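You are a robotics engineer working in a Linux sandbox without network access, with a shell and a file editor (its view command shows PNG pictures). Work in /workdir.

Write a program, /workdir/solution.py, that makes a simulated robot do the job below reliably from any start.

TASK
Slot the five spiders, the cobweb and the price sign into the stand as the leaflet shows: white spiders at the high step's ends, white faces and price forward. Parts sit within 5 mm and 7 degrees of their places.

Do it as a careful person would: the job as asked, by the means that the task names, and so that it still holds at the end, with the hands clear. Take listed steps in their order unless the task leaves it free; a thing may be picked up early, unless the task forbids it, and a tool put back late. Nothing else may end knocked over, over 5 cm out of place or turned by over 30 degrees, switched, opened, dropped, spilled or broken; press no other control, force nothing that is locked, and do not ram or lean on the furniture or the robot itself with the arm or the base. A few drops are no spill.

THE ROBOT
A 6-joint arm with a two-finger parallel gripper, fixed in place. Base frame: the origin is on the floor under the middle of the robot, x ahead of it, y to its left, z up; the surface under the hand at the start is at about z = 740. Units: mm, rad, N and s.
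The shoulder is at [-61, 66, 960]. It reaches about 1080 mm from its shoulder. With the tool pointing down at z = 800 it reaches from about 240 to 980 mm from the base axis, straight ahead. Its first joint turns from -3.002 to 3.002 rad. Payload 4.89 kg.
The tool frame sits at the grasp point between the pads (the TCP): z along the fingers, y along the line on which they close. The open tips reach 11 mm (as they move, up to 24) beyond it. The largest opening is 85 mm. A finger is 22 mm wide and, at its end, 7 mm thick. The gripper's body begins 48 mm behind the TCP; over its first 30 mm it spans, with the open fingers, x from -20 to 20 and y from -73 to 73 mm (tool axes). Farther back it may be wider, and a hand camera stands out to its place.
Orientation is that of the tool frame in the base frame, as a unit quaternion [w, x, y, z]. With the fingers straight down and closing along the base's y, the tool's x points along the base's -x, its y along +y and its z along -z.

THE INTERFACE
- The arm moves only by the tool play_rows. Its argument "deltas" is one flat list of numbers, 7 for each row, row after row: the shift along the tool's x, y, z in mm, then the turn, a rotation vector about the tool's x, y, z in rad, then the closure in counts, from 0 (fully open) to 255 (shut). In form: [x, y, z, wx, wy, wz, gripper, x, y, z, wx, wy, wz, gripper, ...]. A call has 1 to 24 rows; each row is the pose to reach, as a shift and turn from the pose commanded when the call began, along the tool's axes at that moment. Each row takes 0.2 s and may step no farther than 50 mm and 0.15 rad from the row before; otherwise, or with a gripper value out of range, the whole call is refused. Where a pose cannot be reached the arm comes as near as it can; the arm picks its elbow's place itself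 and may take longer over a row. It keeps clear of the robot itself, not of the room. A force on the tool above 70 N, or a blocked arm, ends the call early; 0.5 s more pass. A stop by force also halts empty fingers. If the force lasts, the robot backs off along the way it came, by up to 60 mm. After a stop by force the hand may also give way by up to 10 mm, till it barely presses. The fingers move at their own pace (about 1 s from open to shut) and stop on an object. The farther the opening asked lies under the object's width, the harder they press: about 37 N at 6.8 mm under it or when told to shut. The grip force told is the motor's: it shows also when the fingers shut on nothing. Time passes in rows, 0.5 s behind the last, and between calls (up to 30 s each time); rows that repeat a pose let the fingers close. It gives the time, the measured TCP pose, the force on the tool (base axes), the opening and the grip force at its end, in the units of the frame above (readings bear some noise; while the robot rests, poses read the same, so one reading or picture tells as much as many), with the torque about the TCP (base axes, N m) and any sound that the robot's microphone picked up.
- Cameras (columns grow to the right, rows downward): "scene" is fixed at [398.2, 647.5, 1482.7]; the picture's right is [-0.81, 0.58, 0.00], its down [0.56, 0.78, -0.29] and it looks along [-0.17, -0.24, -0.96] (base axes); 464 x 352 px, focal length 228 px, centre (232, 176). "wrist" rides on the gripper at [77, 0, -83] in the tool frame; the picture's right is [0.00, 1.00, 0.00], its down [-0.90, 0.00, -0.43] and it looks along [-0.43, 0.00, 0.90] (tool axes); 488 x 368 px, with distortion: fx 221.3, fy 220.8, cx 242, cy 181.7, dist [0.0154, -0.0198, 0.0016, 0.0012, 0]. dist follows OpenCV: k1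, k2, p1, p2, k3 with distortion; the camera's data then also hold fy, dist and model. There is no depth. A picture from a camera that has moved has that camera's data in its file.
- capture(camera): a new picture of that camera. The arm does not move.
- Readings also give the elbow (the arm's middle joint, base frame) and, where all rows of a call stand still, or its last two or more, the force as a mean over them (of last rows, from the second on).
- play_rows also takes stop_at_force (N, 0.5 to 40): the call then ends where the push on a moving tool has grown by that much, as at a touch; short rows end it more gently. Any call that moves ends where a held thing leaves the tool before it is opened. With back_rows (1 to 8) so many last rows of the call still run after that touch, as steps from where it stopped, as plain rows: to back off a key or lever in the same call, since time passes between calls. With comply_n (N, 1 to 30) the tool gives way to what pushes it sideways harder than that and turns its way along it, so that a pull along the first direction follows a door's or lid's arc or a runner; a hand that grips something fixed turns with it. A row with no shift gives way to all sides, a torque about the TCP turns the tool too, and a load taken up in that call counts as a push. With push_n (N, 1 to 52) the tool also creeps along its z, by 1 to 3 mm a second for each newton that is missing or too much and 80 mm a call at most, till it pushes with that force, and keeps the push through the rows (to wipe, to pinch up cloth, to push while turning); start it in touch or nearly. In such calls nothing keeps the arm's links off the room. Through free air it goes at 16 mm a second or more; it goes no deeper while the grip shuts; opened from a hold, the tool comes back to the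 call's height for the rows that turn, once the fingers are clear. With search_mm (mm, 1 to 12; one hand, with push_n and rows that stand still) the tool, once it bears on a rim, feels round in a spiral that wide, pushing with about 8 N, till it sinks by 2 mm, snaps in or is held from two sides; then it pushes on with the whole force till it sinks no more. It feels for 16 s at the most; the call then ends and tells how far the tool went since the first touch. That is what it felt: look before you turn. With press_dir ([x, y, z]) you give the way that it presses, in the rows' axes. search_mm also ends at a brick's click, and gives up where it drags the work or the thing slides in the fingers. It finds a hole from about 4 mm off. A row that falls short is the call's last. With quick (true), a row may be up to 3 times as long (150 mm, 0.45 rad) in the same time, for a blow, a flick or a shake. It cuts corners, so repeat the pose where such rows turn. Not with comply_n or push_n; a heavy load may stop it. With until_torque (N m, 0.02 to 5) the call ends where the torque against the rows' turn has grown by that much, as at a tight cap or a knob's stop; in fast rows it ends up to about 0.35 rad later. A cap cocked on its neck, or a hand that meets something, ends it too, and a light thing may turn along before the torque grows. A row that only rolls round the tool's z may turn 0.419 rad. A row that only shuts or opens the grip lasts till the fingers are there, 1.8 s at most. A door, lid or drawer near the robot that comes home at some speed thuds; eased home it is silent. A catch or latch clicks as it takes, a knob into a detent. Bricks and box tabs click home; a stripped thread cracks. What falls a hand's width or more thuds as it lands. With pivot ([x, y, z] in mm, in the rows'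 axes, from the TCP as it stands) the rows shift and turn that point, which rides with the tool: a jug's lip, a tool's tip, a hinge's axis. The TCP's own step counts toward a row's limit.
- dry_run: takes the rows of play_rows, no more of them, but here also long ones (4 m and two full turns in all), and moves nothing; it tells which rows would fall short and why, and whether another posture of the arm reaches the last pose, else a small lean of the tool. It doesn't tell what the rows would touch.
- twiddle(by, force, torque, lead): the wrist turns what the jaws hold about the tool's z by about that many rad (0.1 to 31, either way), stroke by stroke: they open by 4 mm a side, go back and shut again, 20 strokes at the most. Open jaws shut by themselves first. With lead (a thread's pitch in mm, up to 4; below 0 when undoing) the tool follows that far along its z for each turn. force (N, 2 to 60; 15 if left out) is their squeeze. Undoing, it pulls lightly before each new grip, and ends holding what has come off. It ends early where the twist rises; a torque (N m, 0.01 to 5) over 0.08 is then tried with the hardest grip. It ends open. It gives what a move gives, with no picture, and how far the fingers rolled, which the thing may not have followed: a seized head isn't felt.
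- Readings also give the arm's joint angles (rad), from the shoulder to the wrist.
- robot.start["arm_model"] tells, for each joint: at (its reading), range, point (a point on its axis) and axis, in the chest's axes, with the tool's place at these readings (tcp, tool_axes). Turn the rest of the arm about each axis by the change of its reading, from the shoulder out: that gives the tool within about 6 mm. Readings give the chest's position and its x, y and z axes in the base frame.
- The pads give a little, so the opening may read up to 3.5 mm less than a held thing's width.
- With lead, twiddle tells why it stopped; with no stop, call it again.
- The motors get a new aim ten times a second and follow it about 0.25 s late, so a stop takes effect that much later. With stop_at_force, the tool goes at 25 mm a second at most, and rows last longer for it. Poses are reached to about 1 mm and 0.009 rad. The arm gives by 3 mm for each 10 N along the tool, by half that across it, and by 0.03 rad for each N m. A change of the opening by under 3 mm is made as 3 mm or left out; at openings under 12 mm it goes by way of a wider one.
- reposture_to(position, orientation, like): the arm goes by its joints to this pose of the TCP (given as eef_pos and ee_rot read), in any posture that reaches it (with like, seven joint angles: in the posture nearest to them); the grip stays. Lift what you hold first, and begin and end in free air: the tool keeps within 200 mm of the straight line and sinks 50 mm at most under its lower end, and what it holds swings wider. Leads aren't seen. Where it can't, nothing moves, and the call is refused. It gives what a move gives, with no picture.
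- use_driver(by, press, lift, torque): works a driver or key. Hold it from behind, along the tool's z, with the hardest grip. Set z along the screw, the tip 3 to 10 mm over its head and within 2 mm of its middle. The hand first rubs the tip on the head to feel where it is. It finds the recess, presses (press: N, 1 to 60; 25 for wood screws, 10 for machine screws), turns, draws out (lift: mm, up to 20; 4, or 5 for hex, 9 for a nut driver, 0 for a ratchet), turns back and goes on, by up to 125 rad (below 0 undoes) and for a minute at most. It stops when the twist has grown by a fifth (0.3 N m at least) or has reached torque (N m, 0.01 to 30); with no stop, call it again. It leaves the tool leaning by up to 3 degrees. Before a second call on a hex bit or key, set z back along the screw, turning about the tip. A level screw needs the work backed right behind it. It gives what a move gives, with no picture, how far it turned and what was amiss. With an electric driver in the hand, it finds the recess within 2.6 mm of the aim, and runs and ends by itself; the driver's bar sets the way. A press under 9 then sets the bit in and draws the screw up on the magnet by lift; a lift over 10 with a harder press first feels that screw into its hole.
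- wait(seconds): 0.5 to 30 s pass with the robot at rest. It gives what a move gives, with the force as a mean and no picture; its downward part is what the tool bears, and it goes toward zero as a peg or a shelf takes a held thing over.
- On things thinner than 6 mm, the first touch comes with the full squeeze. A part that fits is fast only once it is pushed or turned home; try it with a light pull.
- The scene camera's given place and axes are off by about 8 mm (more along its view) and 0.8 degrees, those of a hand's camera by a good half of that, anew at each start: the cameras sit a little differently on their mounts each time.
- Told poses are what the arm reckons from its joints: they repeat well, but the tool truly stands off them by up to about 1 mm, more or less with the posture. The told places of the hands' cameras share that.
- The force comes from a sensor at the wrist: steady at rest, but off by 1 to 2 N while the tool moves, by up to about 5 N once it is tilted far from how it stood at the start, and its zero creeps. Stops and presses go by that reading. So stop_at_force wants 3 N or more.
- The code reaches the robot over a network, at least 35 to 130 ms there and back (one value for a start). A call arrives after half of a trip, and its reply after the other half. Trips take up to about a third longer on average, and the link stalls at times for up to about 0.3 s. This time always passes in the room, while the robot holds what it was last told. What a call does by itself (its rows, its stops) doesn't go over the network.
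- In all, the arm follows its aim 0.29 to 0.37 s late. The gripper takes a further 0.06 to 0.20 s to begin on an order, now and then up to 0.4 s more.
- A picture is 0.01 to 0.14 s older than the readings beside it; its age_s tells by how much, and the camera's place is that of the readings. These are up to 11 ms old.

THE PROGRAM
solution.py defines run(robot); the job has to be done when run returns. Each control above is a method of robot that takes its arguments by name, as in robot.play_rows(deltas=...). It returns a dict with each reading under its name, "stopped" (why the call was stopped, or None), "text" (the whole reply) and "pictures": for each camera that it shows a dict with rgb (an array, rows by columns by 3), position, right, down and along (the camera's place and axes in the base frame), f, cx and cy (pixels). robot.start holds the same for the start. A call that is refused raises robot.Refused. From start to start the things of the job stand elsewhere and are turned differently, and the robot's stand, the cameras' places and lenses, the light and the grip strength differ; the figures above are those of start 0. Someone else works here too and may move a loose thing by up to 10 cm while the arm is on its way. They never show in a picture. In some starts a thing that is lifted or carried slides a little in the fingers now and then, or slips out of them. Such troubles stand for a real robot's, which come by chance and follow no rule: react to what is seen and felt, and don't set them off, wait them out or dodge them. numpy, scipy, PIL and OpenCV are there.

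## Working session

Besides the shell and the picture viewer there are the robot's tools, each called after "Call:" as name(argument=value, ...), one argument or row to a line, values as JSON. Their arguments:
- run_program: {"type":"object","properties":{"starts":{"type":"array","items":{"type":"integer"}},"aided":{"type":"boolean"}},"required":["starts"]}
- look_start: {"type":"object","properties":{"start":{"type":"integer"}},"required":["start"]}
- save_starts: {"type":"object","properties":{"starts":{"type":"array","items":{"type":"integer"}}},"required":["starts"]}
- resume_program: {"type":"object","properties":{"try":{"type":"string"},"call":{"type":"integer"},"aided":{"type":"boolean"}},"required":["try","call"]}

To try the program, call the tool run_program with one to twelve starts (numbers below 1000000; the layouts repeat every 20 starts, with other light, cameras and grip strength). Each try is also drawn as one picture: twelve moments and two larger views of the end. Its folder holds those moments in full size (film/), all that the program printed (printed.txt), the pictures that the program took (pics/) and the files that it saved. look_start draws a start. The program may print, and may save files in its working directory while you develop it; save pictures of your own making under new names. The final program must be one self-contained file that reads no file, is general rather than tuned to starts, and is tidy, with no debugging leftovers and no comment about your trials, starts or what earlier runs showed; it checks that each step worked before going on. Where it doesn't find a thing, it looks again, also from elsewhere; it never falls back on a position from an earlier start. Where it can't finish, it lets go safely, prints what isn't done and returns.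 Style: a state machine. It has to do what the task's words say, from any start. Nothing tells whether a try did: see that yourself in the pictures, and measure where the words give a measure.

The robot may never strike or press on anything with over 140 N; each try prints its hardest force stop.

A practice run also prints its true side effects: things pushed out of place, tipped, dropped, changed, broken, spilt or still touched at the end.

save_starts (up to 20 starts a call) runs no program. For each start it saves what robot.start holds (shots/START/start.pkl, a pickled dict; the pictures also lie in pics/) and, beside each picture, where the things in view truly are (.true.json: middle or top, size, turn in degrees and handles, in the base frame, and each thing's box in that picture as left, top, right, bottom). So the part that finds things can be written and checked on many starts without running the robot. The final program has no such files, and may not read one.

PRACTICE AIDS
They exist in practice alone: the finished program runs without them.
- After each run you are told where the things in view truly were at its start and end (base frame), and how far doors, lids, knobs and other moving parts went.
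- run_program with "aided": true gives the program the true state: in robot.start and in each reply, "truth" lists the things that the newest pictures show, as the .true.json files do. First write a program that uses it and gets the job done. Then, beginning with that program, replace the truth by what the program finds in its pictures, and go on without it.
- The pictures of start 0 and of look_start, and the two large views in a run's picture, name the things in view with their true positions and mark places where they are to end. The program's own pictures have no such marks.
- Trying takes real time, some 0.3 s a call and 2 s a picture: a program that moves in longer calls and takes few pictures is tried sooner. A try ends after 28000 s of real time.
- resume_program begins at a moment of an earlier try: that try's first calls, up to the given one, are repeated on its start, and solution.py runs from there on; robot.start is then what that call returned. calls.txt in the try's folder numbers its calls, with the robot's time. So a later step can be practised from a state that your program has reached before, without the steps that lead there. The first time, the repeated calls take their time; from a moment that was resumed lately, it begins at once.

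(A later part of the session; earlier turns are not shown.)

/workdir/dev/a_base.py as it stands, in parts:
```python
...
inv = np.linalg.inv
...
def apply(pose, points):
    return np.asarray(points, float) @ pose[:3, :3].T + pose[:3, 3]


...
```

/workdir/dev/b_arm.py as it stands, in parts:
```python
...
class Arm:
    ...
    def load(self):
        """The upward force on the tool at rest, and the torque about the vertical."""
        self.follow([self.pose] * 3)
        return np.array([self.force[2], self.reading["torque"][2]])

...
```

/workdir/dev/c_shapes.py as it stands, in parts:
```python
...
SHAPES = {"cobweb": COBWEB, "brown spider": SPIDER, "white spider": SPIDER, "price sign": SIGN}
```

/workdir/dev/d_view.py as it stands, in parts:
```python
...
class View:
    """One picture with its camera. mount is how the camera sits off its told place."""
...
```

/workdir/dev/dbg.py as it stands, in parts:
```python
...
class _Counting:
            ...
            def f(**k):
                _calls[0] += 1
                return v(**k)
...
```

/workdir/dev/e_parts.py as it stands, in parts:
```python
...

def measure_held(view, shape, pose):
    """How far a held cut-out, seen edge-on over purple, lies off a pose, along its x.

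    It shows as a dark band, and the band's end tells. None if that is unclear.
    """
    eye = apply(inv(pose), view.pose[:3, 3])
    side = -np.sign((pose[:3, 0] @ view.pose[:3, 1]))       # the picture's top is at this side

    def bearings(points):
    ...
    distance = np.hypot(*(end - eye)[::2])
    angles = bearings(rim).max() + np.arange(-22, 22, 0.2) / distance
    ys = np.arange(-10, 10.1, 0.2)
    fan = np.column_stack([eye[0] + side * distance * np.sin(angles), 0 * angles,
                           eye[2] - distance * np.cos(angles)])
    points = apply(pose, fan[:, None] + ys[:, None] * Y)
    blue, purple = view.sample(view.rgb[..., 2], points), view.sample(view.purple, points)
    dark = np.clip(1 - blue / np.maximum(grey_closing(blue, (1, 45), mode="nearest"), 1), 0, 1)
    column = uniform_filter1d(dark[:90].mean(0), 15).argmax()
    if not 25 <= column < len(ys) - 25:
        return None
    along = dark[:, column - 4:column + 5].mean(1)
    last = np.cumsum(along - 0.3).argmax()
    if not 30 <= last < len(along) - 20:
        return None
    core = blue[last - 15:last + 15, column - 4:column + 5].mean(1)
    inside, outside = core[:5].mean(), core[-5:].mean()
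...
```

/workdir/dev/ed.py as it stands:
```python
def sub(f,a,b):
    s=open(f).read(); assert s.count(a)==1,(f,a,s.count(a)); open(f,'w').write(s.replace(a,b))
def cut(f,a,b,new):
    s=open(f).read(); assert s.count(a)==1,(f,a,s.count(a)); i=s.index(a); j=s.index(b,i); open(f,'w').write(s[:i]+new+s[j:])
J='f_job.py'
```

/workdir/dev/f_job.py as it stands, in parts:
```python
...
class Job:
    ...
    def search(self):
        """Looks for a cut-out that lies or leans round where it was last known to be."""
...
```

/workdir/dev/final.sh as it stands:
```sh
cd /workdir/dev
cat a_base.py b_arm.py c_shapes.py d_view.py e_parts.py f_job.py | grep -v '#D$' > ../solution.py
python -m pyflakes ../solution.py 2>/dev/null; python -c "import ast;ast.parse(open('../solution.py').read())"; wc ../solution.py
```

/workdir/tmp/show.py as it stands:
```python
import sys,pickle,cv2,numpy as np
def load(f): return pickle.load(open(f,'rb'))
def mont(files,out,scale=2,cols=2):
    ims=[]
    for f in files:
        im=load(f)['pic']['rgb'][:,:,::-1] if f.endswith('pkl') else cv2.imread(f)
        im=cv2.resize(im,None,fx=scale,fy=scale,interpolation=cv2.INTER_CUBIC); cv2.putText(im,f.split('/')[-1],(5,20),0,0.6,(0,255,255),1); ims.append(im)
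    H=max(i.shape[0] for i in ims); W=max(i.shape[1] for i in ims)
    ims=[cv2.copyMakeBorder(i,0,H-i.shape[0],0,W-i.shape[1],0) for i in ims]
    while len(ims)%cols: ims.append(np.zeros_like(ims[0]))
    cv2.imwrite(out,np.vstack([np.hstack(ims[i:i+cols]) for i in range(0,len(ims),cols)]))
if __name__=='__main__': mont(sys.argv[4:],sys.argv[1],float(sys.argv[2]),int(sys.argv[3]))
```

Call:
run_program(
  starts=[61,62,65,67,71,73,76,77,60,63,69,74],
  aided=true,
)

```text
start 61: the program ran to its end; ended at 610 s after 352 calls; force stops 0; side effects: none; picture: runs/038_start61/film.png
truly, at the start (base frame, mm): stepped display stand middle [389.0, 326.0, 772.0], turned 128.0 degrees; brown display spider middle [120.0, 530.0, 803.0], turned -44.0 degrees; brown display spider middle [599.0, 53.0, 803.0], turned -60.0 degrees; brown display spider middle [702.0, 114.0, 803.0], turned -60.0 degrees; white display spider middle [161.0, 573.0, 803.0], turned -44.0 degrees; white display spider middle [651.0, 84.0, 803.0], turned -60.0 degrees; cobweb cutout middle [202.0, 614.0, 836.0], turned -44.0 degrees; price sign middle [547.0, 23.0, 782.0], turned -60.0 degrees; spider and cobweb board middle [141.0, 551.0, 751.0], turned -44.0 degrees; spider leaflet middle [588.0, 496.0, 873.0], turned -52.0 degrees
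truly, at the end (base frame, mm): stepped display stand middle [389.0, 326.0, 772.0], turned 128.0 degrees; brown display spider middle [378.0, 317.0, 844.0], turned 128.0 degrees; brown display spider middle [488.0, 269.0, 799.0], turned 128.0 degrees; brown display spider middle [358.0, 434.0, 799.0], turned 128.0 degrees; white display spider middle [293.0, 426.0, 844.0], turned 128.0 degrees; white display spider middle [464.0, 209.0, 844.0], turned 128.0 degrees; cobweb cutout middle [347.0, 293.0, 877.0], turned 128.0 degrees; price sign middle [422.0, 352.0, 778.0], turned 128.0 degrees; spider leaflet middle [588.0, 496.0, 873.0], turned -52.0 degrees; spider and price board middle [626.0, 69.0, 751.0], turned -59.0 degrees; orange t-shirt middle [819.0, 239.0, 772.0], its own corners (two of the hem, then the upper outer ends) [[767.0, 179.0, 741.0], [812.0, 236.0, 741.0], [924.0, 204.0, 741.0], [726.0, 254.0, 741.0]], the middle of its top edge [894.0, 282.0, 745.0], 21% lying open; spider and cobweb board middle [142.0, 553.0, 751.0], turned -44.0 degrees
All seven cut-outs are in their slots.

start 62: the program ran to its end; ended at 567 s after 331 calls; force stops 0; side effects: none; picture: runs/038_start62/film.png
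truly, at the start (base frame, mm): stepped display stand middle [395.0, 618.0, 772.0], turned -34.0 degrees; brown display spider middle [116.0, 786.0, 803.0], turned -42.0 degrees; brown display spider middle [605.0, 314.0, 803.0], turned -45.0 degrees; brown display spider middle [690.0, 399.0, 803.0], turned -45.0 degrees; white display spider middle [156.0, 831.0, 803.0], turned -42.0 degrees; white display spider middle [647.0, 357.0, 803.0], turned -45.0 degrees; cobweb cutout middle [194.0, 874.0, 836.0], turned -42.0 degrees; price sign middle [563.0, 272.0, 782.0], turned -45.0 degrees
truly, at the end (base frame, mm): stepped display stand middle [395.0, 618.0, 772.0], turned -34.0 degrees; brown display spider middle [403.0, 630.0, 844.0], turned -34.0 degrees; brown display spider middle [458.0, 524.0, 799.0], turned -34.0 degrees; brown display spider middle [285.0, 642.0, 799.0], turned -34.0 degrees; white display spider middle [289.0, 707.0, 844.0], turned -34.0 degrees; white display spider middle [517.0, 552.0, 844.0], turned -34.0 degrees; cobweb cutout middle [425.0, 663.0, 877.0], turned -34.0 degrees; price sign middle [372.0, 583.0, 778.0], turned -34.0 degrees; spider and cobweb board middle [136.0, 809.0, 751.0], turned -42.0 degrees; spider and price board middle [627.0, 336.0, 751.0], turned -45.0 degrees; spider leaflet middle [578.0, 843.0, 873.0], turned -31.0 degrees
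All seven cut-outs are in their slots.

start 65: the program ran to its end; ended at 577 s after 329 calls; force stops 0; side effects: none; picture: runs/038_start65/film.png
truly, at the start (base frame, mm): stepped display stand middle [331.0, 401.0, 772.0], turned -146.0 degrees; brown display spider middle [6.0, 639.0, 803.0], turned -44.0 degrees; brown display spider middle [448.0, 202.0, 803.0], turned -51.0 degrees; brown display spider middle [541.0, 278.0, 803.0], turned -51.0 degrees; white display spider middle [48.0, 682.0, 803.0], turned -44.0 degrees; white display spider middle [494.0, 240.0, 803.0], turned -51.0 degrees; cobweb cutout middle [88.0, 723.0, 836.0], turned -44.0 degrees; price sign middle [401.0, 165.0, 782.0], turned -51.0 degrees; spider and cobweb board middle [27.0, 660.0, 751.0], turned -44.0 degrees
truly, at the end (base frame, mm): stepped display stand middle [331.0, 401.0, 772.0], turned -146.0 degrees; brown display spider middle [394.0, 495.0, 799.0], turned -145.0 degrees; brown display spider middle [220.0, 377.0, 799.0], turned -145.0 degrees; brown display spider middle [340.0, 388.0, 844.0], turned -146.0 degrees; white display spider middle [225.0, 312.0, 844.0], turned -145.0 degrees; white display spider middle [453.0, 468.0, 844.0], turned -145.0 degrees; cobweb cutout middle [361.0, 357.0, 877.0], turned -146.0 degrees; price sign middle [307.0, 436.0, 778.0], turned -145.0 degrees; spider and cobweb board middle [27.0, 661.0, 751.0], turned -44.0 degrees; spider leaflet middle [504.0, 766.0, 873.0], turned -36.0 degrees; spider and price board middle [472.0, 222.0, 751.0], turned -51.0 degrees
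All seven cut-outs are in their slots.

start 67: the program ran to its end; ended at 627 s after 371 calls; force stops 0; side effects: none; picture: runs/038_start67/film.png
truly, at the start (base frame, mm): stepped display stand middle [410.0, 505.0, 772.0], turned 102.0 degrees; brown display spider middle [158.0, 706.0, 803.0], turned -40.0 degrees; brown display spider middle [621.0, 185.0, 803.0], turned -47.0 degrees; brown display spider middle [708.0, 267.0, 803.0], turned -47.0 degrees; white display spider middle [196.0, 752.0, 803.0], turned -40.0 degrees; white display spider middle [665.0, 226.0, 803.0], turned -47.0 degrees; cobweb cutout middle [233.0, 797.0, 836.0], turned -40.0 degrees; price sign middle [578.0, 144.0, 782.0], turned -47.0 degrees; spider and cobweb board middle [177.0, 729.0, 751.0], turned -40.0 degrees
truly, at the end (base frame, mm): stepped display stand middle [410.0, 505.0, 772.0], turned 102.0 degrees; brown display spider middle [395.0, 502.0, 844.0], turned 102.0 degrees; brown display spider middle [430.0, 616.0, 799.0], turned 102.0 degrees; brown display spider middle [473.0, 411.0, 799.0], turned 102.0 degrees; white display spider middle [368.0, 637.0, 844.0], turned 102.0 degrees; white display spider middle [426.0, 367.0, 844.0], turned 102.0 degrees; cobweb cutout middle [358.0, 494.0, 877.0], turned 102.0 degrees; price sign middle [451.0, 514.0, 778.0], turned 102.0 degrees; spider leaflet middle [650.0, 752.0, 873.0], turned -52.0 degrees; orange t-shirt middle [855.0, 415.0, 772.0], its own corners (two of the hem, then the upper outer ends) [[802.0, 356.0, 741.0], [847.0, 413.0, 741.0], [959.0, 381.0, 741.0], [762.0, 431.0, 741.0]], the middle of its top edge [930.0, 459.0, 745.0], 21% lying open; spider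 and price board middle [643.0, 205.0, 751.0], turned -47.0 degrees
carry: it slipped out of the fingers
All seven cut-outs are in their slots.

start 71: the program ran to its end; ended at 619 s after 339 calls; force stops 0; side effects: none; picture: runs/038_start71/film.png
truly, at the start (base frame, mm): stepped display stand middle [561.0, 499.0, 772.0], turned -39.0 degrees; brown display spider middle [212.0, 619.0, 803.0], turned -28.0 degrees; brown display spider middle [742.0, 184.0, 803.0], turned -39.0 degrees; brown display spider middle [818.0, 278.0, 803.0], turned -39.0 degrees; white display spider middle [240.0, 672.0, 803.0], turned -28.0 degrees; white display spider middle [780.0, 231.0, 803.0], turned -39.0 degrees; cobweb cutout middle [267.0, 723.0, 836.0], turned -28.0 degrees; price sign middle [705.0, 138.0, 782.0], turned -39.0 degrees; spider and price board middle [761.0, 208.0, 751.0], turned -39.0 degrees
truly, at the end (base frame, mm): stepped display stand middle [561.0, 499.0, 772.0], turned -39.0 degrees; brown display spider middle [570.0, 511.0, 844.0], turned -39.0 degrees; brown display spider middle [452.0, 532.0, 799.0], turned -39.0 degrees; brown display spider middle [617.0, 400.0, 799.0], turned -39.0 degrees; white display spider middle [462.0, 596.0, 844.0], turned -39.0 degrees; white display spider middle [677.0, 423.0, 844.0], turned -39.0 degrees; cobweb cutout middle [594.0, 541.0, 877.0], turned -38.0 degrees; price sign middle [534.0, 466.0, 778.0], turned -39.0 degrees; spider and price board middle [763.0, 210.0, 751.0], turned -40.0 degrees; spider leaflet middle [774.0, 677.0, 873.0], turned -63.0 degrees; spider and cobweb board middle [226.0, 646.0, 751.0], turned -29.0 degrees
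All seven cut-outs are in their slots.

start 73: the program ran to its end; ended at 573 s after 330 calls; force stops 0; side effects: none; picture: runs/038_start73/film.png
truly, at the start (base frame, mm): stepped display stand middle [324.0, 506.0, 772.0], turned -40.0 degrees; brown display spider middle [60.0, 690.0, 803.0], turned -36.0 degrees; brown display spider middle [558.0, 220.0, 803.0], turned -52.0 degrees; brown display spider middle [653.0, 293.0, 803.0], turned -52.0 degrees; white display spider middle [96.0, 739.0, 803.0], turned -36.0 degrees; white display spider middle [605.0, 256.0, 803.0], turned -52.0 degrees; cobweb cutout middle [130.0, 785.0, 836.0], turned -36.0 degrees; price sign middle [510.0, 183.0, 782.0], turned -52.0 degrees; spider and price board middle [581.0, 238.0, 751.0], turned -52.0 degrees; orange t-shirt middle [784.0, 415.0, 772.0], its own corners (two of the hem, then the upper outer ends) [[731.0, 356.0, 741.0], [776.0, 413.0, 741.0], [888.0, 381.0, 741.0], [691.0, 431.0, 741.0]], the middle of its top edge [859.0, 459.0, 745.0], 21% lying open
truly, at the end (base frame, mm): stepped display stand middle [324.0, 506.0, 772.0], turned -40.0 degrees; brown display spider middle [333.0, 517.0, 844.0], turned -40.0 degrees; brown display spider middle [217.0, 541.0, 799.0], turned -40.0 degrees; brown display spider middle [377.0, 406.0, 799.0], turned -40.0 degrees; white display spider middle [228.0, 606.0, 844.0], turned -40.0 degrees; white display spider middle [438.0, 427.0, 844.0], turned -40.0 degrees; cobweb cutout middle [361.0, 549.0, 877.0], turned -40.0 degrees; price sign middle [297.0, 474.0, 778.0], turned -40.0 degrees; spider and cobweb board middle [78.0, 715.0, 751.0], turned -36.0 degrees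; spider leaflet middle [561.0, 702.0, 873.0], turned -36.0 degrees; spider and price board middle [583.0, 239.0, 751.0], turned -53.0 degrees
All seven cut-outs are in their slots.

start 76: the program ran to its end; ended at 1154 s after 746 calls; force stops 0; side effects: none; picture: runs/038_start76/film.png
truly, at the start (base frame, mm): stepped display stand middle [313.0, 383.0, 772.0], turned -36.0 degrees; brown display spider middle [52.0, 608.0, 803.0], turned -48.0 degrees; brown display spider middle [513.0, 141.0, 803.0], turned -48.0 degrees; brown display spider middle [602.0, 220.0, 803.0], turned -48.0 degrees; white display spider middle [97.0, 648.0, 803.0], turned -48.0 degrees; white display spider middle [557.0, 180.0, 803.0], turned -48.0 degrees; cobweb cutout middle [140.0, 687.0, 836.0], turned -48.0 degrees; price sign middle [468.0, 101.0, 782.0], turned -48.0 degrees; spider and cobweb board middle [75.0, 628.0, 751.0], turned -48.0 degrees; spider leaflet middle [486.0, 591.0, 873.0], turned -53.0 degrees
truly, at the end (base frame, mm): stepped display stand middle [313.0, 383.0, 772.0], turned -36.0 degrees; brown display spider middle [204.0, 412.0, 799.0], turned 144.0 degrees; brown display spider middle [322.0, 396.0, 844.0], turned -36.0 degrees; brown display spider middle [373.0, 287.0, 799.0], turned -37.0 degrees; white display spider middle [210.0, 477.0, 844.0], turned -36.0 degrees; white display spider middle [432.0, 313.0, 844.0], turned -37.0 degrees; cobweb cutout middle [345.0, 427.0, 877.0], turned -36.0 degrees; price sign middle [288.0, 350.0, 778.0], turned -36.0 degrees; spider and price board middle [537.0, 163.0, 751.0], turned -49.0 degrees; spider leaflet middle [486.0, 591.0, 873.0], turned -53.0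 degrees; spider and cobweb board middle [77.0, 631.0, 751.0], turned -48.0 degrees
carry: it slipped out of the fingers
carry: it slipped out of the fingers
pinch: it slipped out of the fingers
stand_up: it slipped out of the fingers
lay_down: it slipped out of the fingers
All seven cut-outs are in their slots.

start 77: the program ran to its end; ended at 882 s after 484 calls; force stops 0; side effects: none; picture: runs/038_start77/film.png
truly, at the start (base frame, mm): stepped display stand middle [358.0, 520.0, 772.0], turned -48.0 degrees; brown display spider middle [78.0, 704.0, 803.0], turned -31.0 degrees; brown display spider middle [539.0, 240.0, 803.0], turned -47.0 degrees; brown display spider middle [627.0, 323.0, 803.0], turned -47.0 degrees; white display spider middle [108.0, 756.0, 803.0], turned -31.0 degrees; white display spider middle [583.0, 281.0, 803.0], turned -47.0 degrees; cobweb cutout middle [138.0, 805.0, 836.0], turned -31.0 degrees; price sign middle [496.0, 199.0, 782.0], turned -47.0 degrees; spider and price board middle [561.0, 261.0, 751.0], turned -47.0 degrees; folded orange t-shirt middle [753.0, 67.0, 771.0], turned -44.0 degrees; folded orange t-shirt middle [757.0, 77.0, 750.0], turned -46.0 degrees
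truly, at the end (base frame, mm): stepped display stand middle [358.0, 520.0, 772.0], turned -48.0 degrees; brown display spider middle [369.0, 529.0, 844.0], turned -48.0 degrees; brown display spider middle [398.0, 414.0, 799.0], turned -48.0 degrees; brown display spider middle [257.0, 570.0, 799.0], turned -48.0 degrees; white display spider middle [276.0, 631.0, 844.0], turned -48.0 degrees; white display spider middle [461.0, 427.0, 844.0], turned -48.0 degrees; cobweb cutout middle [398.0, 556.0, 877.0], turned -48.0 degrees; price sign middle [327.0, 492.0, 778.0], turned -48.0 degrees; spider and cobweb board middle [92.0, 729.0, 751.0], turned -31.0 degrees; spider and price board middle [560.0, 259.0, 751.0], turned -47.0 degrees; spider leaflet middle [479.0, 788.0, 873.0], turned -32.0 degrees
carry: it slipped out of the fingers
stand_up: it slipped out of the fingers
All seven cut-outs are in their slots.

start 60: the program ran to its end; ended at 1083 s after 598 calls; force stops 0; side effects: none; picture: runs/038_start60/film.png
truly, at the start (base frame, mm): stepped display stand middle [332.0, 474.0, 772.0], turned 124.0 degrees; brown display spider middle [18.0, 661.0, 803.0], turned -40.0 degrees; brown display spider middle [517.0, 192.0, 803.0], turned -54.0 degrees; brown display spider middle [614.0, 262.0, 803.0], turned -54.0 degrees; white display spider middle [56.0, 707.0, 803.0], turned -40.0 degrees; white display spider middle [565.0, 227.0, 803.0], turned -54.0 degrees; cobweb cutout middle [93.0, 751.0, 836.0], turned -40.0 degrees; price sign middle [468.0, 157.0, 782.0], turned -54.0 degrees; spider and cobweb board middle [37.0, 684.0, 751.0], turned -40.0 degrees
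truly, at the end (base frame, mm): stepped display stand middle [332.0, 474.0, 772.0], turned 124.0 degrees; brown display spider middle [321.0, 466.0, 844.0], turned 124.0 degrees; brown display spider middle [517.0, 300.0, 758.0], turned 50.0 degrees; brown display spider middle [615.0, 262.0, 803.0], turned -54.0 degrees; white display spider middle [244.0, 581.0, 844.0], turned 124.0 degrees; white display spider middle [397.0, 352.0, 844.0], turned 124.0 degrees; cobweb cutout middle [287.0, 444.0, 877.0], turned 124.0 degrees; price sign middle [468.0, 157.0, 782.0], turned -54.0 degrees; spider and price board middle [541.0, 209.0, 751.0], turned -54.0 degrees; orange t-shirt middle [749.0, 380.0, 772.0], its own corners (two of the hem, then the upper outer ends) [[696.0, 321.0, 741.0], [741.0, 378.0, 741.0], [853.0, 345.0, 741.0], [656.0, 396.0, 741.0]], the middle of its top edge [824.0, 423.0, 745.0], 21% lying open; folded orange t-shirt middle [717.0, 32.0, 771.0], turned -44.0 degrees; folded orange t-shirt middle [722.0, 42.0, 750.0], turned -46.0 degrees; spider leaflet middle [526.0, 704.0, 873.0], turned -66.0 degrees
carry: it slipped out of the fingers
pinch: the hand cannot get at the fallen brown spider
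pinch: the hand cannot get at the fallen brown spider
pinch: the hand cannot get at the fallen brown spider
pinch: the hand cannot get at the fallen brown spider
Not done: no brown spider is in slot 5.
Not done: no brown spider is in slot 6.
Not done: no price sign is in slot 7.

start 63: the program ran to its end; ended at 530 s after 309 calls; force stops 0; side effects: none; picture: runs/038_start63/film.png
truly, at the start (base frame, mm): stepped display stand middle [335.0, 406.0, 772.0], turned 42.0 degrees; brown display spider middle [22.0, 604.0, 803.0], turned -41.0 degrees; brown display spider middle [526.0, 149.0, 803.0], turned -42.0 degrees; brown display spider middle [606.0, 239.0, 803.0], turned -42.0 degrees; white display spider middle [61.0, 649.0, 803.0], turned -41.0 degrees; white display spider middle [566.0, 194.0, 803.0], turned -42.0 degrees; cobweb cutout middle [99.0, 693.0, 836.0], turned -41.0 degrees; price sign middle [486.0, 105.0, 782.0], turned -42.0 degrees; spider and cobweb board middle [41.0, 627.0, 751.0], turned -41.0 degrees; dust cap middle [18.0, 810.0, 760.0], turned -45.0 degrees
truly, at the end (base frame, mm): stepped display stand middle [335.0, 406.0, 772.0], turned 42.0 degrees; brown display spider middle [441.0, 445.0, 799.0], turned 42.0 degrees; brown display spider middle [285.0, 305.0, 799.0], turned 42.0 degrees; brown display spider middle [326.0, 417.0, 844.0], turned 42.0 degrees; white display spider middle [428.0, 508.0, 844.0], turned 42.0 degrees; white display spider middle [223.0, 325.0, 844.0], turned 41.0 degrees; cobweb cutout middle [299.0, 446.0, 877.0], turned 42.0 degrees; price sign middle [363.0, 375.0, 778.0], turned 41.0 degrees; spider and price board middle [547.0, 172.0, 751.0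], turned -42.0 degrees; orange t-shirt middle [784.0, 345.0, 772.0], its own corners (two of the hem, then the upper outer ends) [[731.0, 285.0, 741.0], [776.0, 343.0, 741.0], [888.0, 310.0, 741.0], [691.0, 360.0, 741.0]], the middle of its top edge [859.0, 388.0, 745.0], 21% lying open; spider leaflet middle [611.0, 686.0, 873.0], turned -50.0 degrees
All seven cut-outs are in their slots.

start 69: the program ran to its end; ended at 593 s after 399 calls; force stops 0; side effects: none; picture: runs/038_start69/film.png
truly, at the start (base frame, mm): stepped display stand middle [290.0, 418.0, 772.0], turned -6.0 degrees; brown display spider middle [6.0, 629.0, 803.0], turned -50.0 degrees; brown display spider middle [490.0, 163.0, 803.0], turned -47.0 degrees; brown display spider middle [577.0, 246.0, 803.0], turned -47.0 degrees; white display spider middle [52.0, 668.0, 803.0], turned -50.0 degrees; white display spider middle [533.0, 204.0, 803.0], turned -47.0 degrees; cobweb cutout middle [97.0, 705.0, 836.0], turned -50.0 degrees; price sign middle [446.0, 122.0, 782.0], turned -47.0 degrees; spider and cobweb board middle [29.0, 649.0, 751.0], turned -50.0 degrees; dust cap middle [-18.0, 845.0, 760.0], turned -45.0 degrees
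truly, at the end (base frame, mm): stepped display stand middle [290.0, 418.0, 772.0], turned -6.0 degrees; brown display spider middle [390.0, 365.0, 799.0], turned -6.0 degrees; brown display spider middle [292.0, 432.0, 844.0], turned -6.0 degrees; brown display spider middle [181.0, 388.0, 799.0], turned -6.0 degrees; white display spider middle [155.0, 448.0, 844.0], turned -6.0 degrees; white display spider middle [428.0, 417.0, 844.0], turned -6.0 degrees; cobweb cutout middle [296.0, 472.0, 877.0], turned -6.0 degrees; price sign middle [286.0, 377.0, 778.0], turned -6.0 degrees; spider and price board middle [513.0, 185.0, 751.0], turned -47.0 degrees
All seven cut-outs are in their slots.

start 74: the program ran to its end; ended at 1764 s after 709 calls; force stops 0; side effects: none; picture: runs/038_start74/film.png
truly, at the start (base frame, mm): stepped display stand middle [378.0, 347.0, 772.0], turned 53.0 degrees; brown display spider middle [107.0, 618.0, 803.0], turned -55.0 degrees; brown display spider middle [518.0, 168.0, 803.0], turned -70.0 degrees; brown display spider middle [631.0, 208.0, 803.0], turned -70.0 degrees; white display spider middle [156.0, 653.0, 803.0], turned -55.0 degrees; white display spider middle [574.0, 188.0, 803.0], turned -70.0 degrees; cobweb cutout middle [203.0, 686.0, 836.0], turned -55.0 degrees; price sign middle [461.0, 148.0, 782.0], turned -70.0 degrees; spider and price board middle [546.0, 178.0, 751.0], turned -70.0 degrees; spider leaflet middle [581.0, 683.0, 873.0], turned -41.0 degrees; orange t-shirt middle [784.0, 345.0, 772.0], its own corners (two of the hem, then the upper outer ends) [[731.0, 285.0, 741.0], [776.0, 343.0, 741.0], [888.0, 310.0, 741.0], [691.0, 360.0, 741.0]], the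 middle of its top edge [859.0, 388.0, 745.0], 21% lying open
truly, at the end (base frame, mm): stepped display stand middle [378.0, 347.0, 772.0], turned 53.0 degrees; brown display spider middle [108.0, 619.0, 803.0], turned -55.0 degrees; brown display spider middle [369.0, 358.0, 849.0], turned 53.0 degrees; brown display spider middle [632.0, 209.0, 803.0], turned -70.0 degrees; white display spider middle [157.0, 653.0, 803.0], turned -55.0 degrees; white display spider middle [575.0, 188.0, 803.0], turned -70.0 degrees; cobweb cutout middle [335.0, 379.0, 877.0], turned 53.0 degrees; price sign middle [462.0, 148.0, 782.0], turned -70.0 degrees; spider leaflet middle [587.0, 689.0, 873.0], turned -40.0 degrees; spider and price board middle [547.0, 178.0, 751.0], turned -70.0 degrees; orange t-shirt middle [784.0, 345.0, 772.0], its own corners (two of the hem, then the upper outer ends) [[731.0, 285.0, 741.0], [776.0, 343.0, 741.0], [888.0, 310.0, 741.0], [691.0, 360.0, 741.0]], the middle of its top edge [859.0, 388.0, 745.0], 21% lying open
search: the dropped brown spider was not found
search: the dropped brown spider was not found
search: the dropped brown spider was not found
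search: the dropped brown spider was not found
Not done: no brown spider is in slot 2.
Not done: no white spider is in slot 3.
Not done: no white spider is in slot 4.
Not done: no brown spider is in slot 5.
Not done: no brown spider is in slot 6.
Not done: no price sign is in slot 7.
```

```bash
cd /workdir; grep -v 'cand\|\[v' runs/038_start74/log.txt | sed 's/array//g' | cut -c1-190 | awk '/> choose 0/{f=1} f' | head -48
```

```text
> choose 0 t 143.0 call 83
  chose brown spider [518.96 168.22] [95.   1.7 64. ] [35.  0. 30.] [ -0. -60.   0.] roll [ 1.3  -0.37 -0.12]
> sight 1 t 143.0 call 86
  sight 0.94 [-0.1   0.25 -0.   -0.21 -0.    0.19] T [-0.  -1.4  0.2] yaw 0.1 tilt 90 h 99.0
> grasp 1 t 152.1 call 90
  hold 2.9 16.8 [-0.   -0.49  0.    0.41  0.    0.2 ] [-0.05 -1.9   0.9 ]
> draw_out 1 t 163.4 call 95
  pull -1.8 -0.02
> carry 1 t 166.3 call 97
  stand [-0.31  0.38  0.    0.    0.   -0.06] [1, 6, 3]
> feel 1 t 178.3 call 103
  feel early -0.3 band 3.79 tips [-0.28  0.   23.3 ] T [ 0.4 -0.4  0.1] yaw -0.2 tilt 90 h 99.0
> regrip 1 t 187.1 call 107
  hold 2.9 17.4 [ 0.   -0.11  0.   -0.05 -0.    0.11] [-0.34 -0.38 -0.1 ]
> feel_again 1 t 192.6 call 111
  feel early 0.3 band 6.25 tips [-0.6  0.  38.4] T [-2.8 -0.2  0.2] yaw 0.3 tilt 90 h 99.0
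> regrip 1 t 195.6 call 114
  hold 2.9 17.0 [ 0.   -0.32  0.    0.17 -0.    0.01] [ 1.99 -3.01  0.4 ]
> feel_again 1 t 202.3 call 118
  feel early -0.14 band None tips [35.24  0.   29.61] T [-9.2 -0.3  0.2] yaw 0.2 tilt 90 h 99.0
> feel 1 t 209.1 call 123
  feel early 0.02 band None tips [35.24  0.   29.62] T [-10.    0.2   0.1] yaw -0.3 tilt 90 h 99.0
> insert 1 t 212.6 call 126
  peck [0. 0.] [-0.29 -0.48 -0.85] [ 0.44  1.08 -0.2 ]
  push [  0.88   0.51 -10.18] [2.6  0.69 3.1 ]
> release 1 t 221.8 call 132
  released F [ 1.77 -3.55 -0.8 ]
> check 1 t 226.3 call 134
  seated 1 0.5 [-5.93 -0.03  5.57  1.74  5.24 -0.02] True T [3.7 0.7 5. ] yaw -0.3 tilt 90 h 132.0
  seated 1 0.55 [ 2.87 -0.14  8.17  6.72  5.21 -0.02] True T [3.7 0.7 5. ] yaw -0.3 tilt 90 h 132.0
  seated 1 0.57 [ 2.51 -0.32  9.55  6.56  4.82 -0.07] True T [3.7 0.7 5. ] yaw -0.3 tilt 90 h 132.0
  seated 1 0.53 [ 2.62 -0.59 16.62  6.45  1.64 -0.11] False T [3.7 0.7 5. ] yaw -0.3 tilt 90 h 132.0
  seated 1 0.57 [ 7.    0.03  6.27  0.3  -6.76 -0.08] False T [3.7 0.7 5. ] yaw -0.3 tilt 90 h 132.0
  seated 1 0.54 [ 1.56 -0.1   0.44 -6.68  1.89  0.03] False T [3.7 0.7 5. ] yaw -0.3 tilt 90 h 132.0
> size_up 1 t 267.8 call 160
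  close 0.49 [-1.42  2.34 -3.33  0.93  4.05 -0.76] tilt [90.91  4.16] middle [367.34 357.18 840.04]
> search 1 t 295.0 call 174
  FELL 0.42 (([345.17, 371.91, 797.22]), ([79.82, 11.99])) [] from [367.34 354.65 844.5 ]
  FELL 0.33 (([361.28, 354.83, 834.6 ]), ([64.13, 78.05])) [] from [367.34 354.65 844.5 ]
  FELL 0.32 (([163.9 , 579.78, 766.26]), ([62.81, 48.05])) [] from [367.34 354.65 844.5 ]
  FELL 0.34 (([441.18, 135.16, 805.91]), ([38.89, 52.41])) [] from [367.34 354.65 844.5 ]
  FELL 0.34 (([561.75, 597.39, 768.  ]), ([49.51, 73.13])) [] from [367.34 354.65 844.5 ]
TROUBLE search the dropped brown spider was not found
> back_off 1 t 538.1 call 240
> survey 1 t 569.9 call 241
  parts [('whi', ([575., 188.]), -70, 0.84), ('pri', ([463., 150.]), -69, 0.91), ('bro', ([632., 208.]), -70, 0.62)]
  parts [('whi', ([158., 653.]), -55, 0.88), ('whi', ([575., 188.]), -70, 0.84), ('pri', ([463., 150.]), -69, 0.91), ('bro', ([109., 619.]), -55, 0.68), ('bro', ([632., 208.]), -70, 0.62)]
  parts [('whi', ([158., 653.]), -55, 0.88), ('whi', ([575., 188.]), -70, 0.84), ('pri', ([463., 150.]), -69, 0.91), ('bro', ([633., 209.]), -70, 0.83), ('bro', ([109., 619.]), -55, 0.68)]
```

```bash
cd /workdir && grep -v 'cand' runs/038_start60/log.txt | sed 's/array//g' | cut -c1-190 | awk '/DROP/{f=1} f' | uniq | head -36; grep -h DROP runs/038_*/log.txt
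```

```text
DROP brown spider carry 514.5 moved [-40.16 156.25 162.5 ]
> note_drop 4 t 514.5 call 308
> search 4 t 514.5 call 308
  [v037]
  [v038]
  [v039]
  FELL 0.97 (([514.94, 299.25, 757.9 ]), ([ 4.48, 94.48])) [([517.0, 300.0, 758.0], 50.0, 176)] from [475.21 349.01 791.3 ]
> size_up 4 t 537.5 call 321
  [v040]
  [v041]
  [v042]
  close 0.97 [-0.11 -0.37  0.11  0.48  0.05  0.18] tilt [ 4. 94.] middle [515.11 299.2  758.67]
> take_by_faces 4 t 574.1 call 334
> pinch 4 t 574.1 call 334
  rooms [0. 0. 0. 0. 0. 0. 0. 0. 0. 0. 0.]
TROUBLE pinch the hand cannot get at the fallen brown spider
> back_off 4 t 574.1 call 334
> survey 4 t 577.1 call 335
  [v043]
  parts [('bro', ([614., 262.]), -54, 0.88)]
  [v044]
  parts [('bro', ([614., 262.]), -54, 0.88)]
  [v045]
  parts [('bro', ([614., 262.]), -54, 0.88)]
  [v046]
  parts [('bro', ([614., 262.]), -54, 0.88)]
  [v047]
  parts [('pri', ([467., 157.]), -55, 0.92), ('bro', ([614., 262.]), -54, 0.88)]
  [v048]
  parts [('pri', ([467., 157.]), -55, 0.92), ('bro', ([614., 262.]), -54, 0.88)]
  [v049]
  parts [('pri', ([467., 157.]), -55, 0.92), ('bro', ([614., 262.]), -54, 0.88)]
  [v050]
  parts [('pri', ([467., 157.]), -55, 0.92), ('bro', ([614., 262.]), -54, 0.88)]
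  dry  row 7, 8, 9, 10 (row 7: the arm would meet the robot's body; short by 11.0 mm and 0.0 rad; no clear po [ -83.  390. 1041.]
  dry  row 9, 10, 11, 12, 13 (row 9: the arm would meet the robot's body; short by 9.0 mm and 0.0 rad; no cle [ -83.  390. 1041.]
DROP brown spider carry 514.5 moved [-40.16 156.25 162.5 ]
DROP brown spider carry 193.0 moved [ -0.26  -0.17 180.7 ]
DROP brown spider carry 360.1 moved [ 18.05 -31.41 148.1 ]
DROP brown spider carry 395.4 moved [  0.31  -0.26 141.  ]
DROP brown spider pinch 481.7 moved [-14.4  -15.46   7.54]
DROP brown spider stand_up 702.0 moved [  15.21 -192.24  149.2 ]
DROP brown spider lay_down 806.4 moved [ 101.7  -287.79  162.52]
DROP brown spider carry 204.1 moved [ 324.77 -268.66  170.9 ]
DROP brown spider stand_up 422.6 moved [ 196.51 -286.14  181.81]
```

```bash
cd /workdir/runs/038_start74 && grep -B1 'feel early' log.txt | cut -c1-100 | head -12; grep -B1 'seated 1' log.txt | grep v0 | head -3; python ../../tmp/show.py /tmp/a.png 1.5 2 v016.pkl v017.pkl v018.pkl v020.pkl
```

```text
  [v011]
  feel early 0.1 band 5.11 tips [-0.2   0.   97.11] T [-0.6  0.5 -0.3] yaw -0.4 tilt 90 h 165.0
--
  [v012]
  feel early -0.3 band -1.89 tips [ -0.49   0.   111.7 ] T [-5.2  0.8 -0.3] yaw -0.4 tilt 90 h 165.0
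--
  [v016]
  feel early -0.3 band 3.79 tips [-0.28  0.   23.3 ] T [ 0.4 -0.4  0.1] yaw -0.2 tilt 90 h 99.0
--
  [v017]
  feel early 0.3 band 6.25 tips [-0.6  0.  38.4] T [-2.8 -0.2  0.2] yaw 0.3 tilt 90 h 99.0
--
  [v020]
  [v021]
  [v022]
```

View /tmp/a.png

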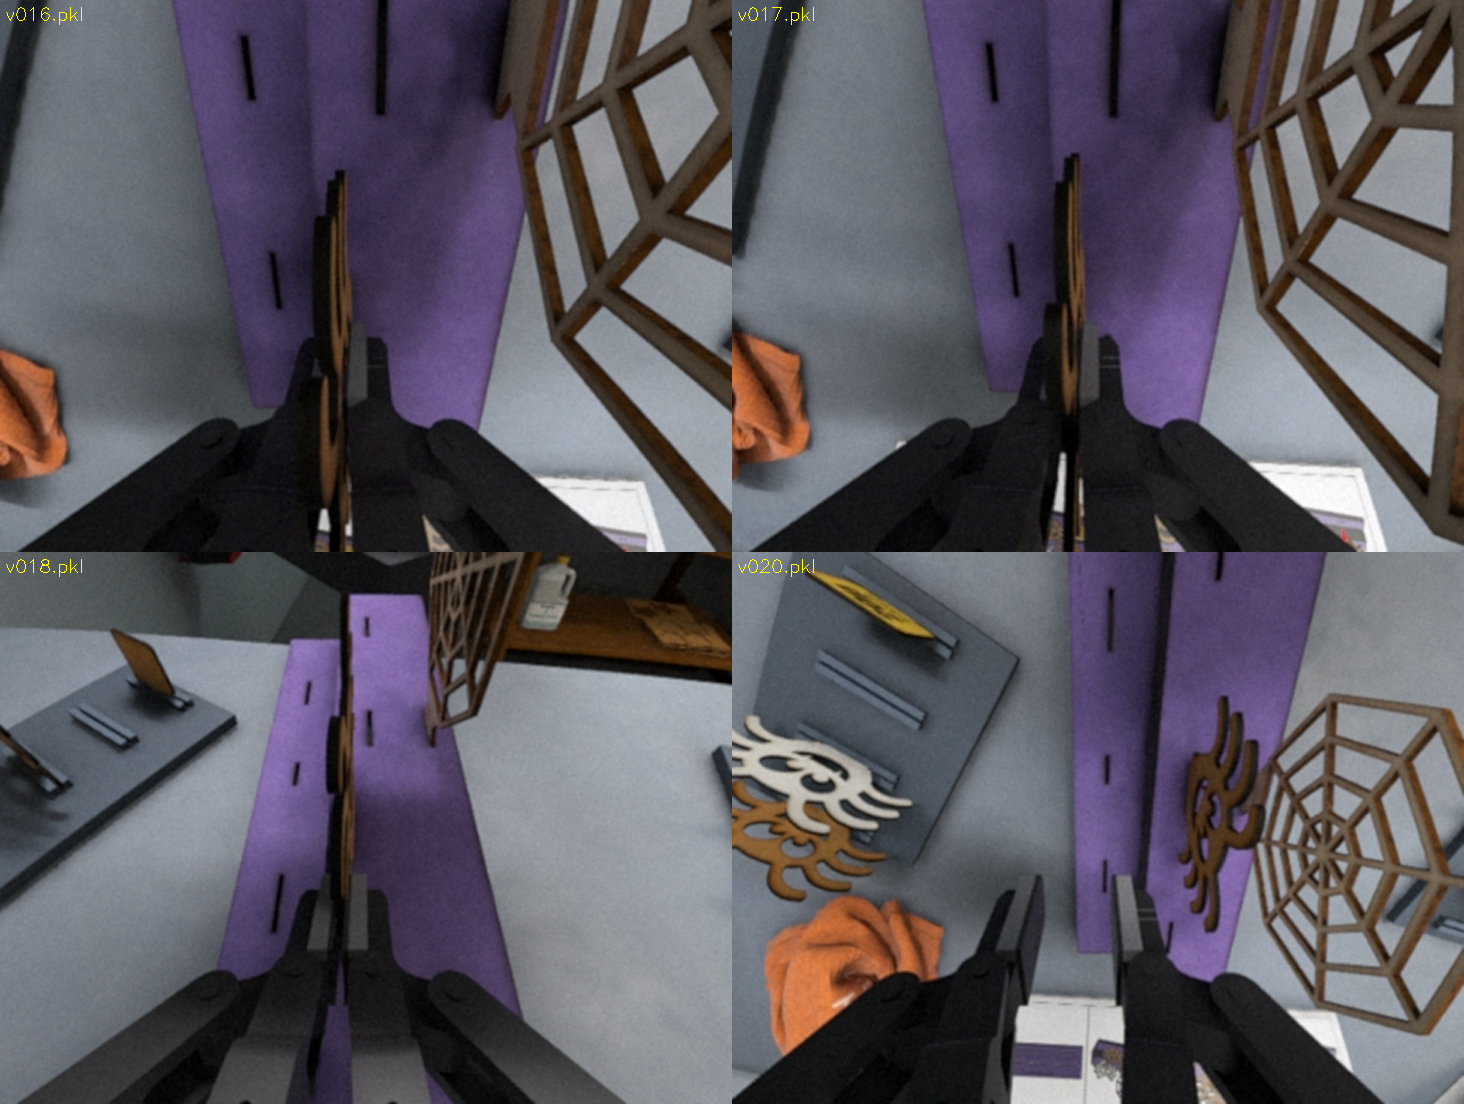

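```bash
cd /workdir/dev && cat > t_band.py <<'E'
exec(open('load.py').read())
import re,os
def dataset():
    if os.path.exists('/tmp/band.pkl'): return pickle.load(open('/tmp/band.pkl','rb'))
    out=[]
    for d in sorted(glob.glob('../runs/03[4-9]_*')+glob.glob('../runs/04*')):
        if not os.path.exists(d+'/log.txt'): continue
        ls=open(d+'/log.txt').read().split('\n')
        for a,b in zip(ls,ls[1:]):
            m=re.search(r'feel early (\S+) band (\S+) tips \[(.*?)\] T \[(.*?)\] yaw \S+ tilt \S+ h (\S+)',b)
            if m and '[v' in a:
                D=pickle.load(open(d+'/'+a.strip()[1:-1]+'.pkl','rb'))
                out.append((d[8:]+'/'+a.strip()[1:-1],D['pic'],D['mount'],D['kind'],D['tool']@inv(D['grip']),float(m[4].split()[0]),float(m[1]),float(m[5]),D['slot']))
    pickle.dump(out,open('/tmp/band.pkl','wb')); return out
if __name__=='__main__':
    R=[]
    for name,pic,mount,kind,pose,t,early,h,slot in dataset():
        v=View(pic,mount); a=measure_held(v,SHAPES[kind],pose); eye=apply(inv(pose),v.pose[:3,3])
        R.append((name,kind,a,t,eye,early,h,slot))
    for k in SHAPES:
        e=np.array([r[2]-r[3] for r in R if r[1]==k and r[2] is not None]); print(k,len(e),'none',sum(r[1]==k and r[2] is None for r in R),'mean %.2f sd %.2f'%(e.mean(),e.std()), 'true sd %.2f'%np.std([r[3] for r in R if r[1]==k]))
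    for r in R:
        if (r[2] is not None and abs(r[2]-r[3])>1.8) or abs(r[3])>2.2: print(r[0],r[1],r[7],r[2] and round(r[2],1),'T',r[3],'eye',r[4].round(1),'early',r[5],'h',r[6])
E
python t_band.py
```

```text
cobweb 51 none 0 mean 0.17 sd 1.37 true sd 1.12
brown spider 176 none 120 mean 0.03 sd 1.09 true sd 9.92
white spider 84 none 0 mean -0.10 sd 0.86 true sd 0.82
price sign 73 none 0 mean 0.17 sd 0.62 true sd 0.69
034_start29/v019 brown spider 1 None T -22.5 eye [-96.5  -0.8 151.4] early -0.4 h 144.0
034_start29/v020 brown spider 1 None T -23.0 eye [-96.8  -1.3 151.5] early 0.23 h 144.0
034_start30/v020 brown spider 1 None T -62.4 eye [-86.1   0.9 139.5] early -0.29 h 138.0
034_start30/v021 brown spider 1 None T -62.4 eye [-86.1   1.  139.3] early -0.08 h 138.0
034_start30/v022 brown spider 1 None T 51.9 eye [ 69.9   0.9 136.9] early -0.1 h 144.0
034_start30/v065 brown spider 1 None T 53.4 eye [ 69.5   0.9 195.8] early 72.8 h 141.0
034_start30/v066 brown spider 1 None T 29.1 eye [ 69.1   0.8 138.2] early -0.0 h 137.0
034_start30/v067 brown spider 1 None T 10.5 eye [-86.5   0.9 139.4] early -0.05 h 99.0
034_start30/v068 brown spider 1 None T 10.6 eye [-86.2   1.1 142.3] early 2.95 h 99.0
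034_start30/v069 brown spider 1 None T 11.7 eye [-85.8   1.  139. ] early -0.07 h 98.0
034_start30/v070 brown spider 1 None T 13.2 eye [ 68.8   1.  137.3] early -0.1 h 99.0
034_start30/v071 brown spider 1 None T 12.5 eye [-85.7   1.2 139.5] early 0.15 h 99.0
034_start30/v072 brown spider 1 None T 12.9 eye [-85.8   1.1 142.3] early 2.54 h 99.0
034_start30/v073 brown spider 1 None T 15.0 eye [-86.    0.7 139.4] early -0.19 h 99.0
034_start30/v074 brown spider 1 None T 15.8 eye [ 68.9   0.6 136.9] early -0.1 h 99.0
034_start30/v075 brown spider 1 None T 14.9 eye [-86.    1.  139.8] early 0.19 h 99.0
034_start30/v076 brown spider 1 None T 14.4 eye [-85.9   1.2 142.8] early 2.88 h 99.0
034_start30/v077 brown spider 1 None T 13.9 eye [-86.8   0.8 139.3] early 0.14 h 99.0
034_start30/v078 brown spider 1 None T 15.7 eye [ 69.1   1.  136.4] early -0.2 h 99.0
034_start30/v079 brown spider 1 None T 16.0 eye [-86.2   0.9 138.6] early -0.1 h 99.0
034_start30/v080 brown spider 1 None T 15.4 eye [-86.3   1.  141.3] early 2.9 h 99.0
034_start30/v082 brown spider 1 None T 15.7 eye [-86.3   0.9 139.4] early -0.05 h 99.0
034_start30/v083 brown spider 1 None T 21.3 eye [ 69.1   1.1 137.6] early 0.1 h 99.0
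034_start30/v084 brown spider 1 None T 21.5 eye [-86.2   1.1 139.1] early 0.29 h 99.0
034_start30/v085 brown spider 1 None T 21.4 eye [-85.9   0.9 141.8] early 2.7 h 98.0
034_start30/v086 brown spider 1 None T 24.0 eye [-87.    1.  138.2] early -0.12 h 99.0
034_start32/v019 brown spider 1 None T 22.3 eye [ 92.7  -1.1 143.7] early 0.0 h 144.0
034_start32/v020 brown spider 1 None T 22.1 eye [ 92.6  -1.1 143.6] early -0.2 h 144.0
034_start32/v022 brown spider 1 None T -2.3 eye [ 93.4  -1.1 143.3] early -0.07 h 99.0
034_start34/v016 brown spider 1 None T 22.7 eye [ 86.9  -3.7 147. ] early -0.12 h 144.0
034_start34/v017 brown spider 1 None T 23.0 eye [ 87.2  -3.5 147.2] early 0.24 h 144.0
034_start34/v018 brown spider 1 15.9 T 15.2 eye [-75.1  -3.3 141.1] early 0.0 h 131.0
034_start34/v019 brown spider 1 None T -14.7 eye [ 87.2  -3.5 147. ] early -0.01 h 99.0
034_start34/v020 brown spider 1 None T -14.8 eye [ 87.5  -3.8 146.7] early 0.24 h 99.0
034_start35/v017 brown spider 1 None T -42.7 eye [-88.5   0.6 148.2] early 0.28 h 158.0
034_start35/v018 brown spider 1 None T -42.5 eye [-88.3   0.9 148. ] early -0.45 h 159.0
034_start35/v019 brown spider 1 None T 51.4 eye [ 74.6   0.5 144.3] early -0.1 h 144.0
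034_start38/v014 cobweb 0 2.5 T 0.6 eye [-73.8   5.8 216.1] early 3.0 h 166.0
035_start20/v014 cobweb 0 -2.6 T -0.8 eye [ 80.5   4.2 207.6] early -0.2 h 165.0
035_start23/v011 cobweb 0 2.3 T 0.1 eye [-76.8   5.8 198.9] early -0.2 h 165.0
035_start23/v012 cobweb 0 -0.6 T -2.3 eye [-77.1   5.8 212.8] early -0.2 h 165.0
035_start23/v016 brown spider 1 2.7 T 0.7 eye [-76.8   5.6 126.5] early -0.2 h 99.0
035_start23/v024 white spider 2 -1.1 T -2.4 eye [-77.5   5.9 139.2] early 0.1 h 99.0
035_start23/v032 brown spider 4 3.0 T 0.9 eye [-77.8   6.3 124.9] early 0.0 h 99.0
035_start23/v033 brown spider 4 -1.2 T -2.4 eye [-78.    6.  139.5] early -0.1 h 99.0
035_start23/v038 brown spider 5 2.5 T 0.4 eye [-77.5   5.5 124.3] early -0.1 h 99.0
035_start23/v039 brown spider 5 -1.5 T -2.7 eye [-78.3   5.5 138.8] early 0.1 h 99.0
035_start29/v033 brown spider 4 2.4 T 3.1 eye [100.8  -0.8 169. ] early -0.14 h 99.0
035_start38/v014 cobweb 0 2.7 T 0.8 eye [-73.4   5.4 214. ] early 0.1 h 165.0
037_start47/v061 white spider 2 -1.9 T 0.1 eye [ 72.4  -5.2 133.8] early 0.41 h 99.0
038_start60/v029 white spider 2 1.3 T 2.3 eye [ 68.3   3.2 122.8] early -0.1 h 100.0
038_start65/v020 brown spider 1 None T 2.4 eye [-68.7   1.8 160.2] early 0.02 h 99.0
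038_start65/v024 white spider 2 -0.4 T 1.5 eye [ 73.5   2.2 130.8] early 0.2 h 99.0
038_start74/v011 cobweb 0 5.1 T -0.6 eye [-77.2   7.3 197.9] early 0.1 h 165.0
038_start74/v012 cobweb 0 -1.9 T -5.2 eye [-76.9   7.6 213. ] early -0.3 h 165.0
038_start74/v016 brown spider 1 3.8 T 0.4 eye [-77.    7.1 124.2] early -0.3 h 99.0
038_start74/v017 brown spider 1 6.3 T -2.8 eye [-77.2   7.2 139. ] early 0.3 h 99.0
038_start74/v018 brown spider 1 None T -9.2 eye [ 84.9   7.1 147.1] early -0.14 h 99.0
038_start74/v019 brown spider 1 None T -10.0 eye [ 84.6   7.2 146.9] early 0.02 h 99.0
038_start76/v011 cobweb 0 -0.5 T 1.5 eye [ 72.9   2.2 201. ] early -0.21 h 165.0
038_start77/v058 brown spider 5 0.0 T -1.9 eye [-97.3  -0.3 152.8] early 0.14 h 99.0
```

```bash
cd /workdir/dev && cat > t_band2.py <<'E'
exec(open('t_band.py').read().split("if __name__")[0])
import inspect
src=open('e_parts.py').read(); src=src[src.index('def measure_held'):]
D=[d for d in dataset() if d[7]<101 or d[3]=='cobweb']
V=[View(d[1],d[2]) for d in D]
def ev(name,s):
    g=dict(globals()); exec(s,g); f=g['measure_held']; R=[]
    for d,v in zip(D,V):
        a=f(v,SHAPES[d[3]],d[4]); R.append((np.nan if a is None else a-d[5],abs(apply(inv(d[4]),v.pose[:3,3])[1])))
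    R=np.array(R); K=np.array([d[3] for d in D]); ok=~np.isnan(R[:,0]); big=R[:,1]>4
    print(name,'n',ok.sum(),' '.join('%s %.2f/%.2f'%(k[:3],np.sqrt(np.mean(R[ok&~big&(K==k),0]**2)),np.sqrt(np.mean(R[ok&big&(K==k),0]**2))) for k in SHAPES),'>1.5:',(np.abs(R[ok,0])>1.5).sum(),'max %.1f'%np.abs(R[ok,0]).max())
    return R
if __name__=='__main__':
  ev('old',src)
  old="column = uniform_filter1d(dark[:90].mean(0), 15).argmax()"
  ev('c0',src.replace(old,"column = 50"))
  for w in (3,6):
    ev('near%d'%w,src.replace(old,"column = 50-%d+uniform_filter1d(dark[80:120].mean(0), 15)[50-%d:51+%d].argmax()"%(w,w,w)))
  ev('outer',src.replace(old,"ends = np.cumsum(uniform_filter1d(dark, 9, axis=1) - 0.3, 0).argmax(0); column = 35 + uniform_filter1d(ends[35:66].astype(float), 7).argmax()"))
E
python t_band2.py
```

```text
old n 381 cob 0.87/2.48 bro 0.78/2.27 whi 0.83/1.05 pri 0.66/0.55 >1.5: 32 max 9.1
c0 n 378 cob 0.68/0.41 bro 0.72/0.39 whi 0.72/0.60 pri 0.66/0.57 >1.5: 11 max 1.9
near3 n 380 cob 0.72/0.52 bro 0.71/0.40 whi 0.70/0.57 pri 0.65/0.43 >1.5: 13 max 1.9
near6 n 380 cob 0.74/0.60 bro 0.71/0.43 whi 0.71/0.57 pri 0.65/0.40 >1.5: 14 max 1.9
outer n 381 cob 0.71/0.65 bro 0.71/0.43 whi 0.70/0.52 pri 0.66/0.38 >1.5: 15 max 1.9
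```

```bash
cd /workdir/dev && python - <<'E'
from ed import *
sub('e_parts.py','''    column = uniform_filter1d(dark[:90].mean(0), 15).argmax()
    if not 25 <= column < len(ys) - 25:
        return None
''','''    column = len(ys) // 2
''')
E
cd /workdir/runs/038_start60 && python ../../tmp/show.py /tmp/a.png 1.4 2 v037.pkl v040.pkl
```

```text
(no output)
```

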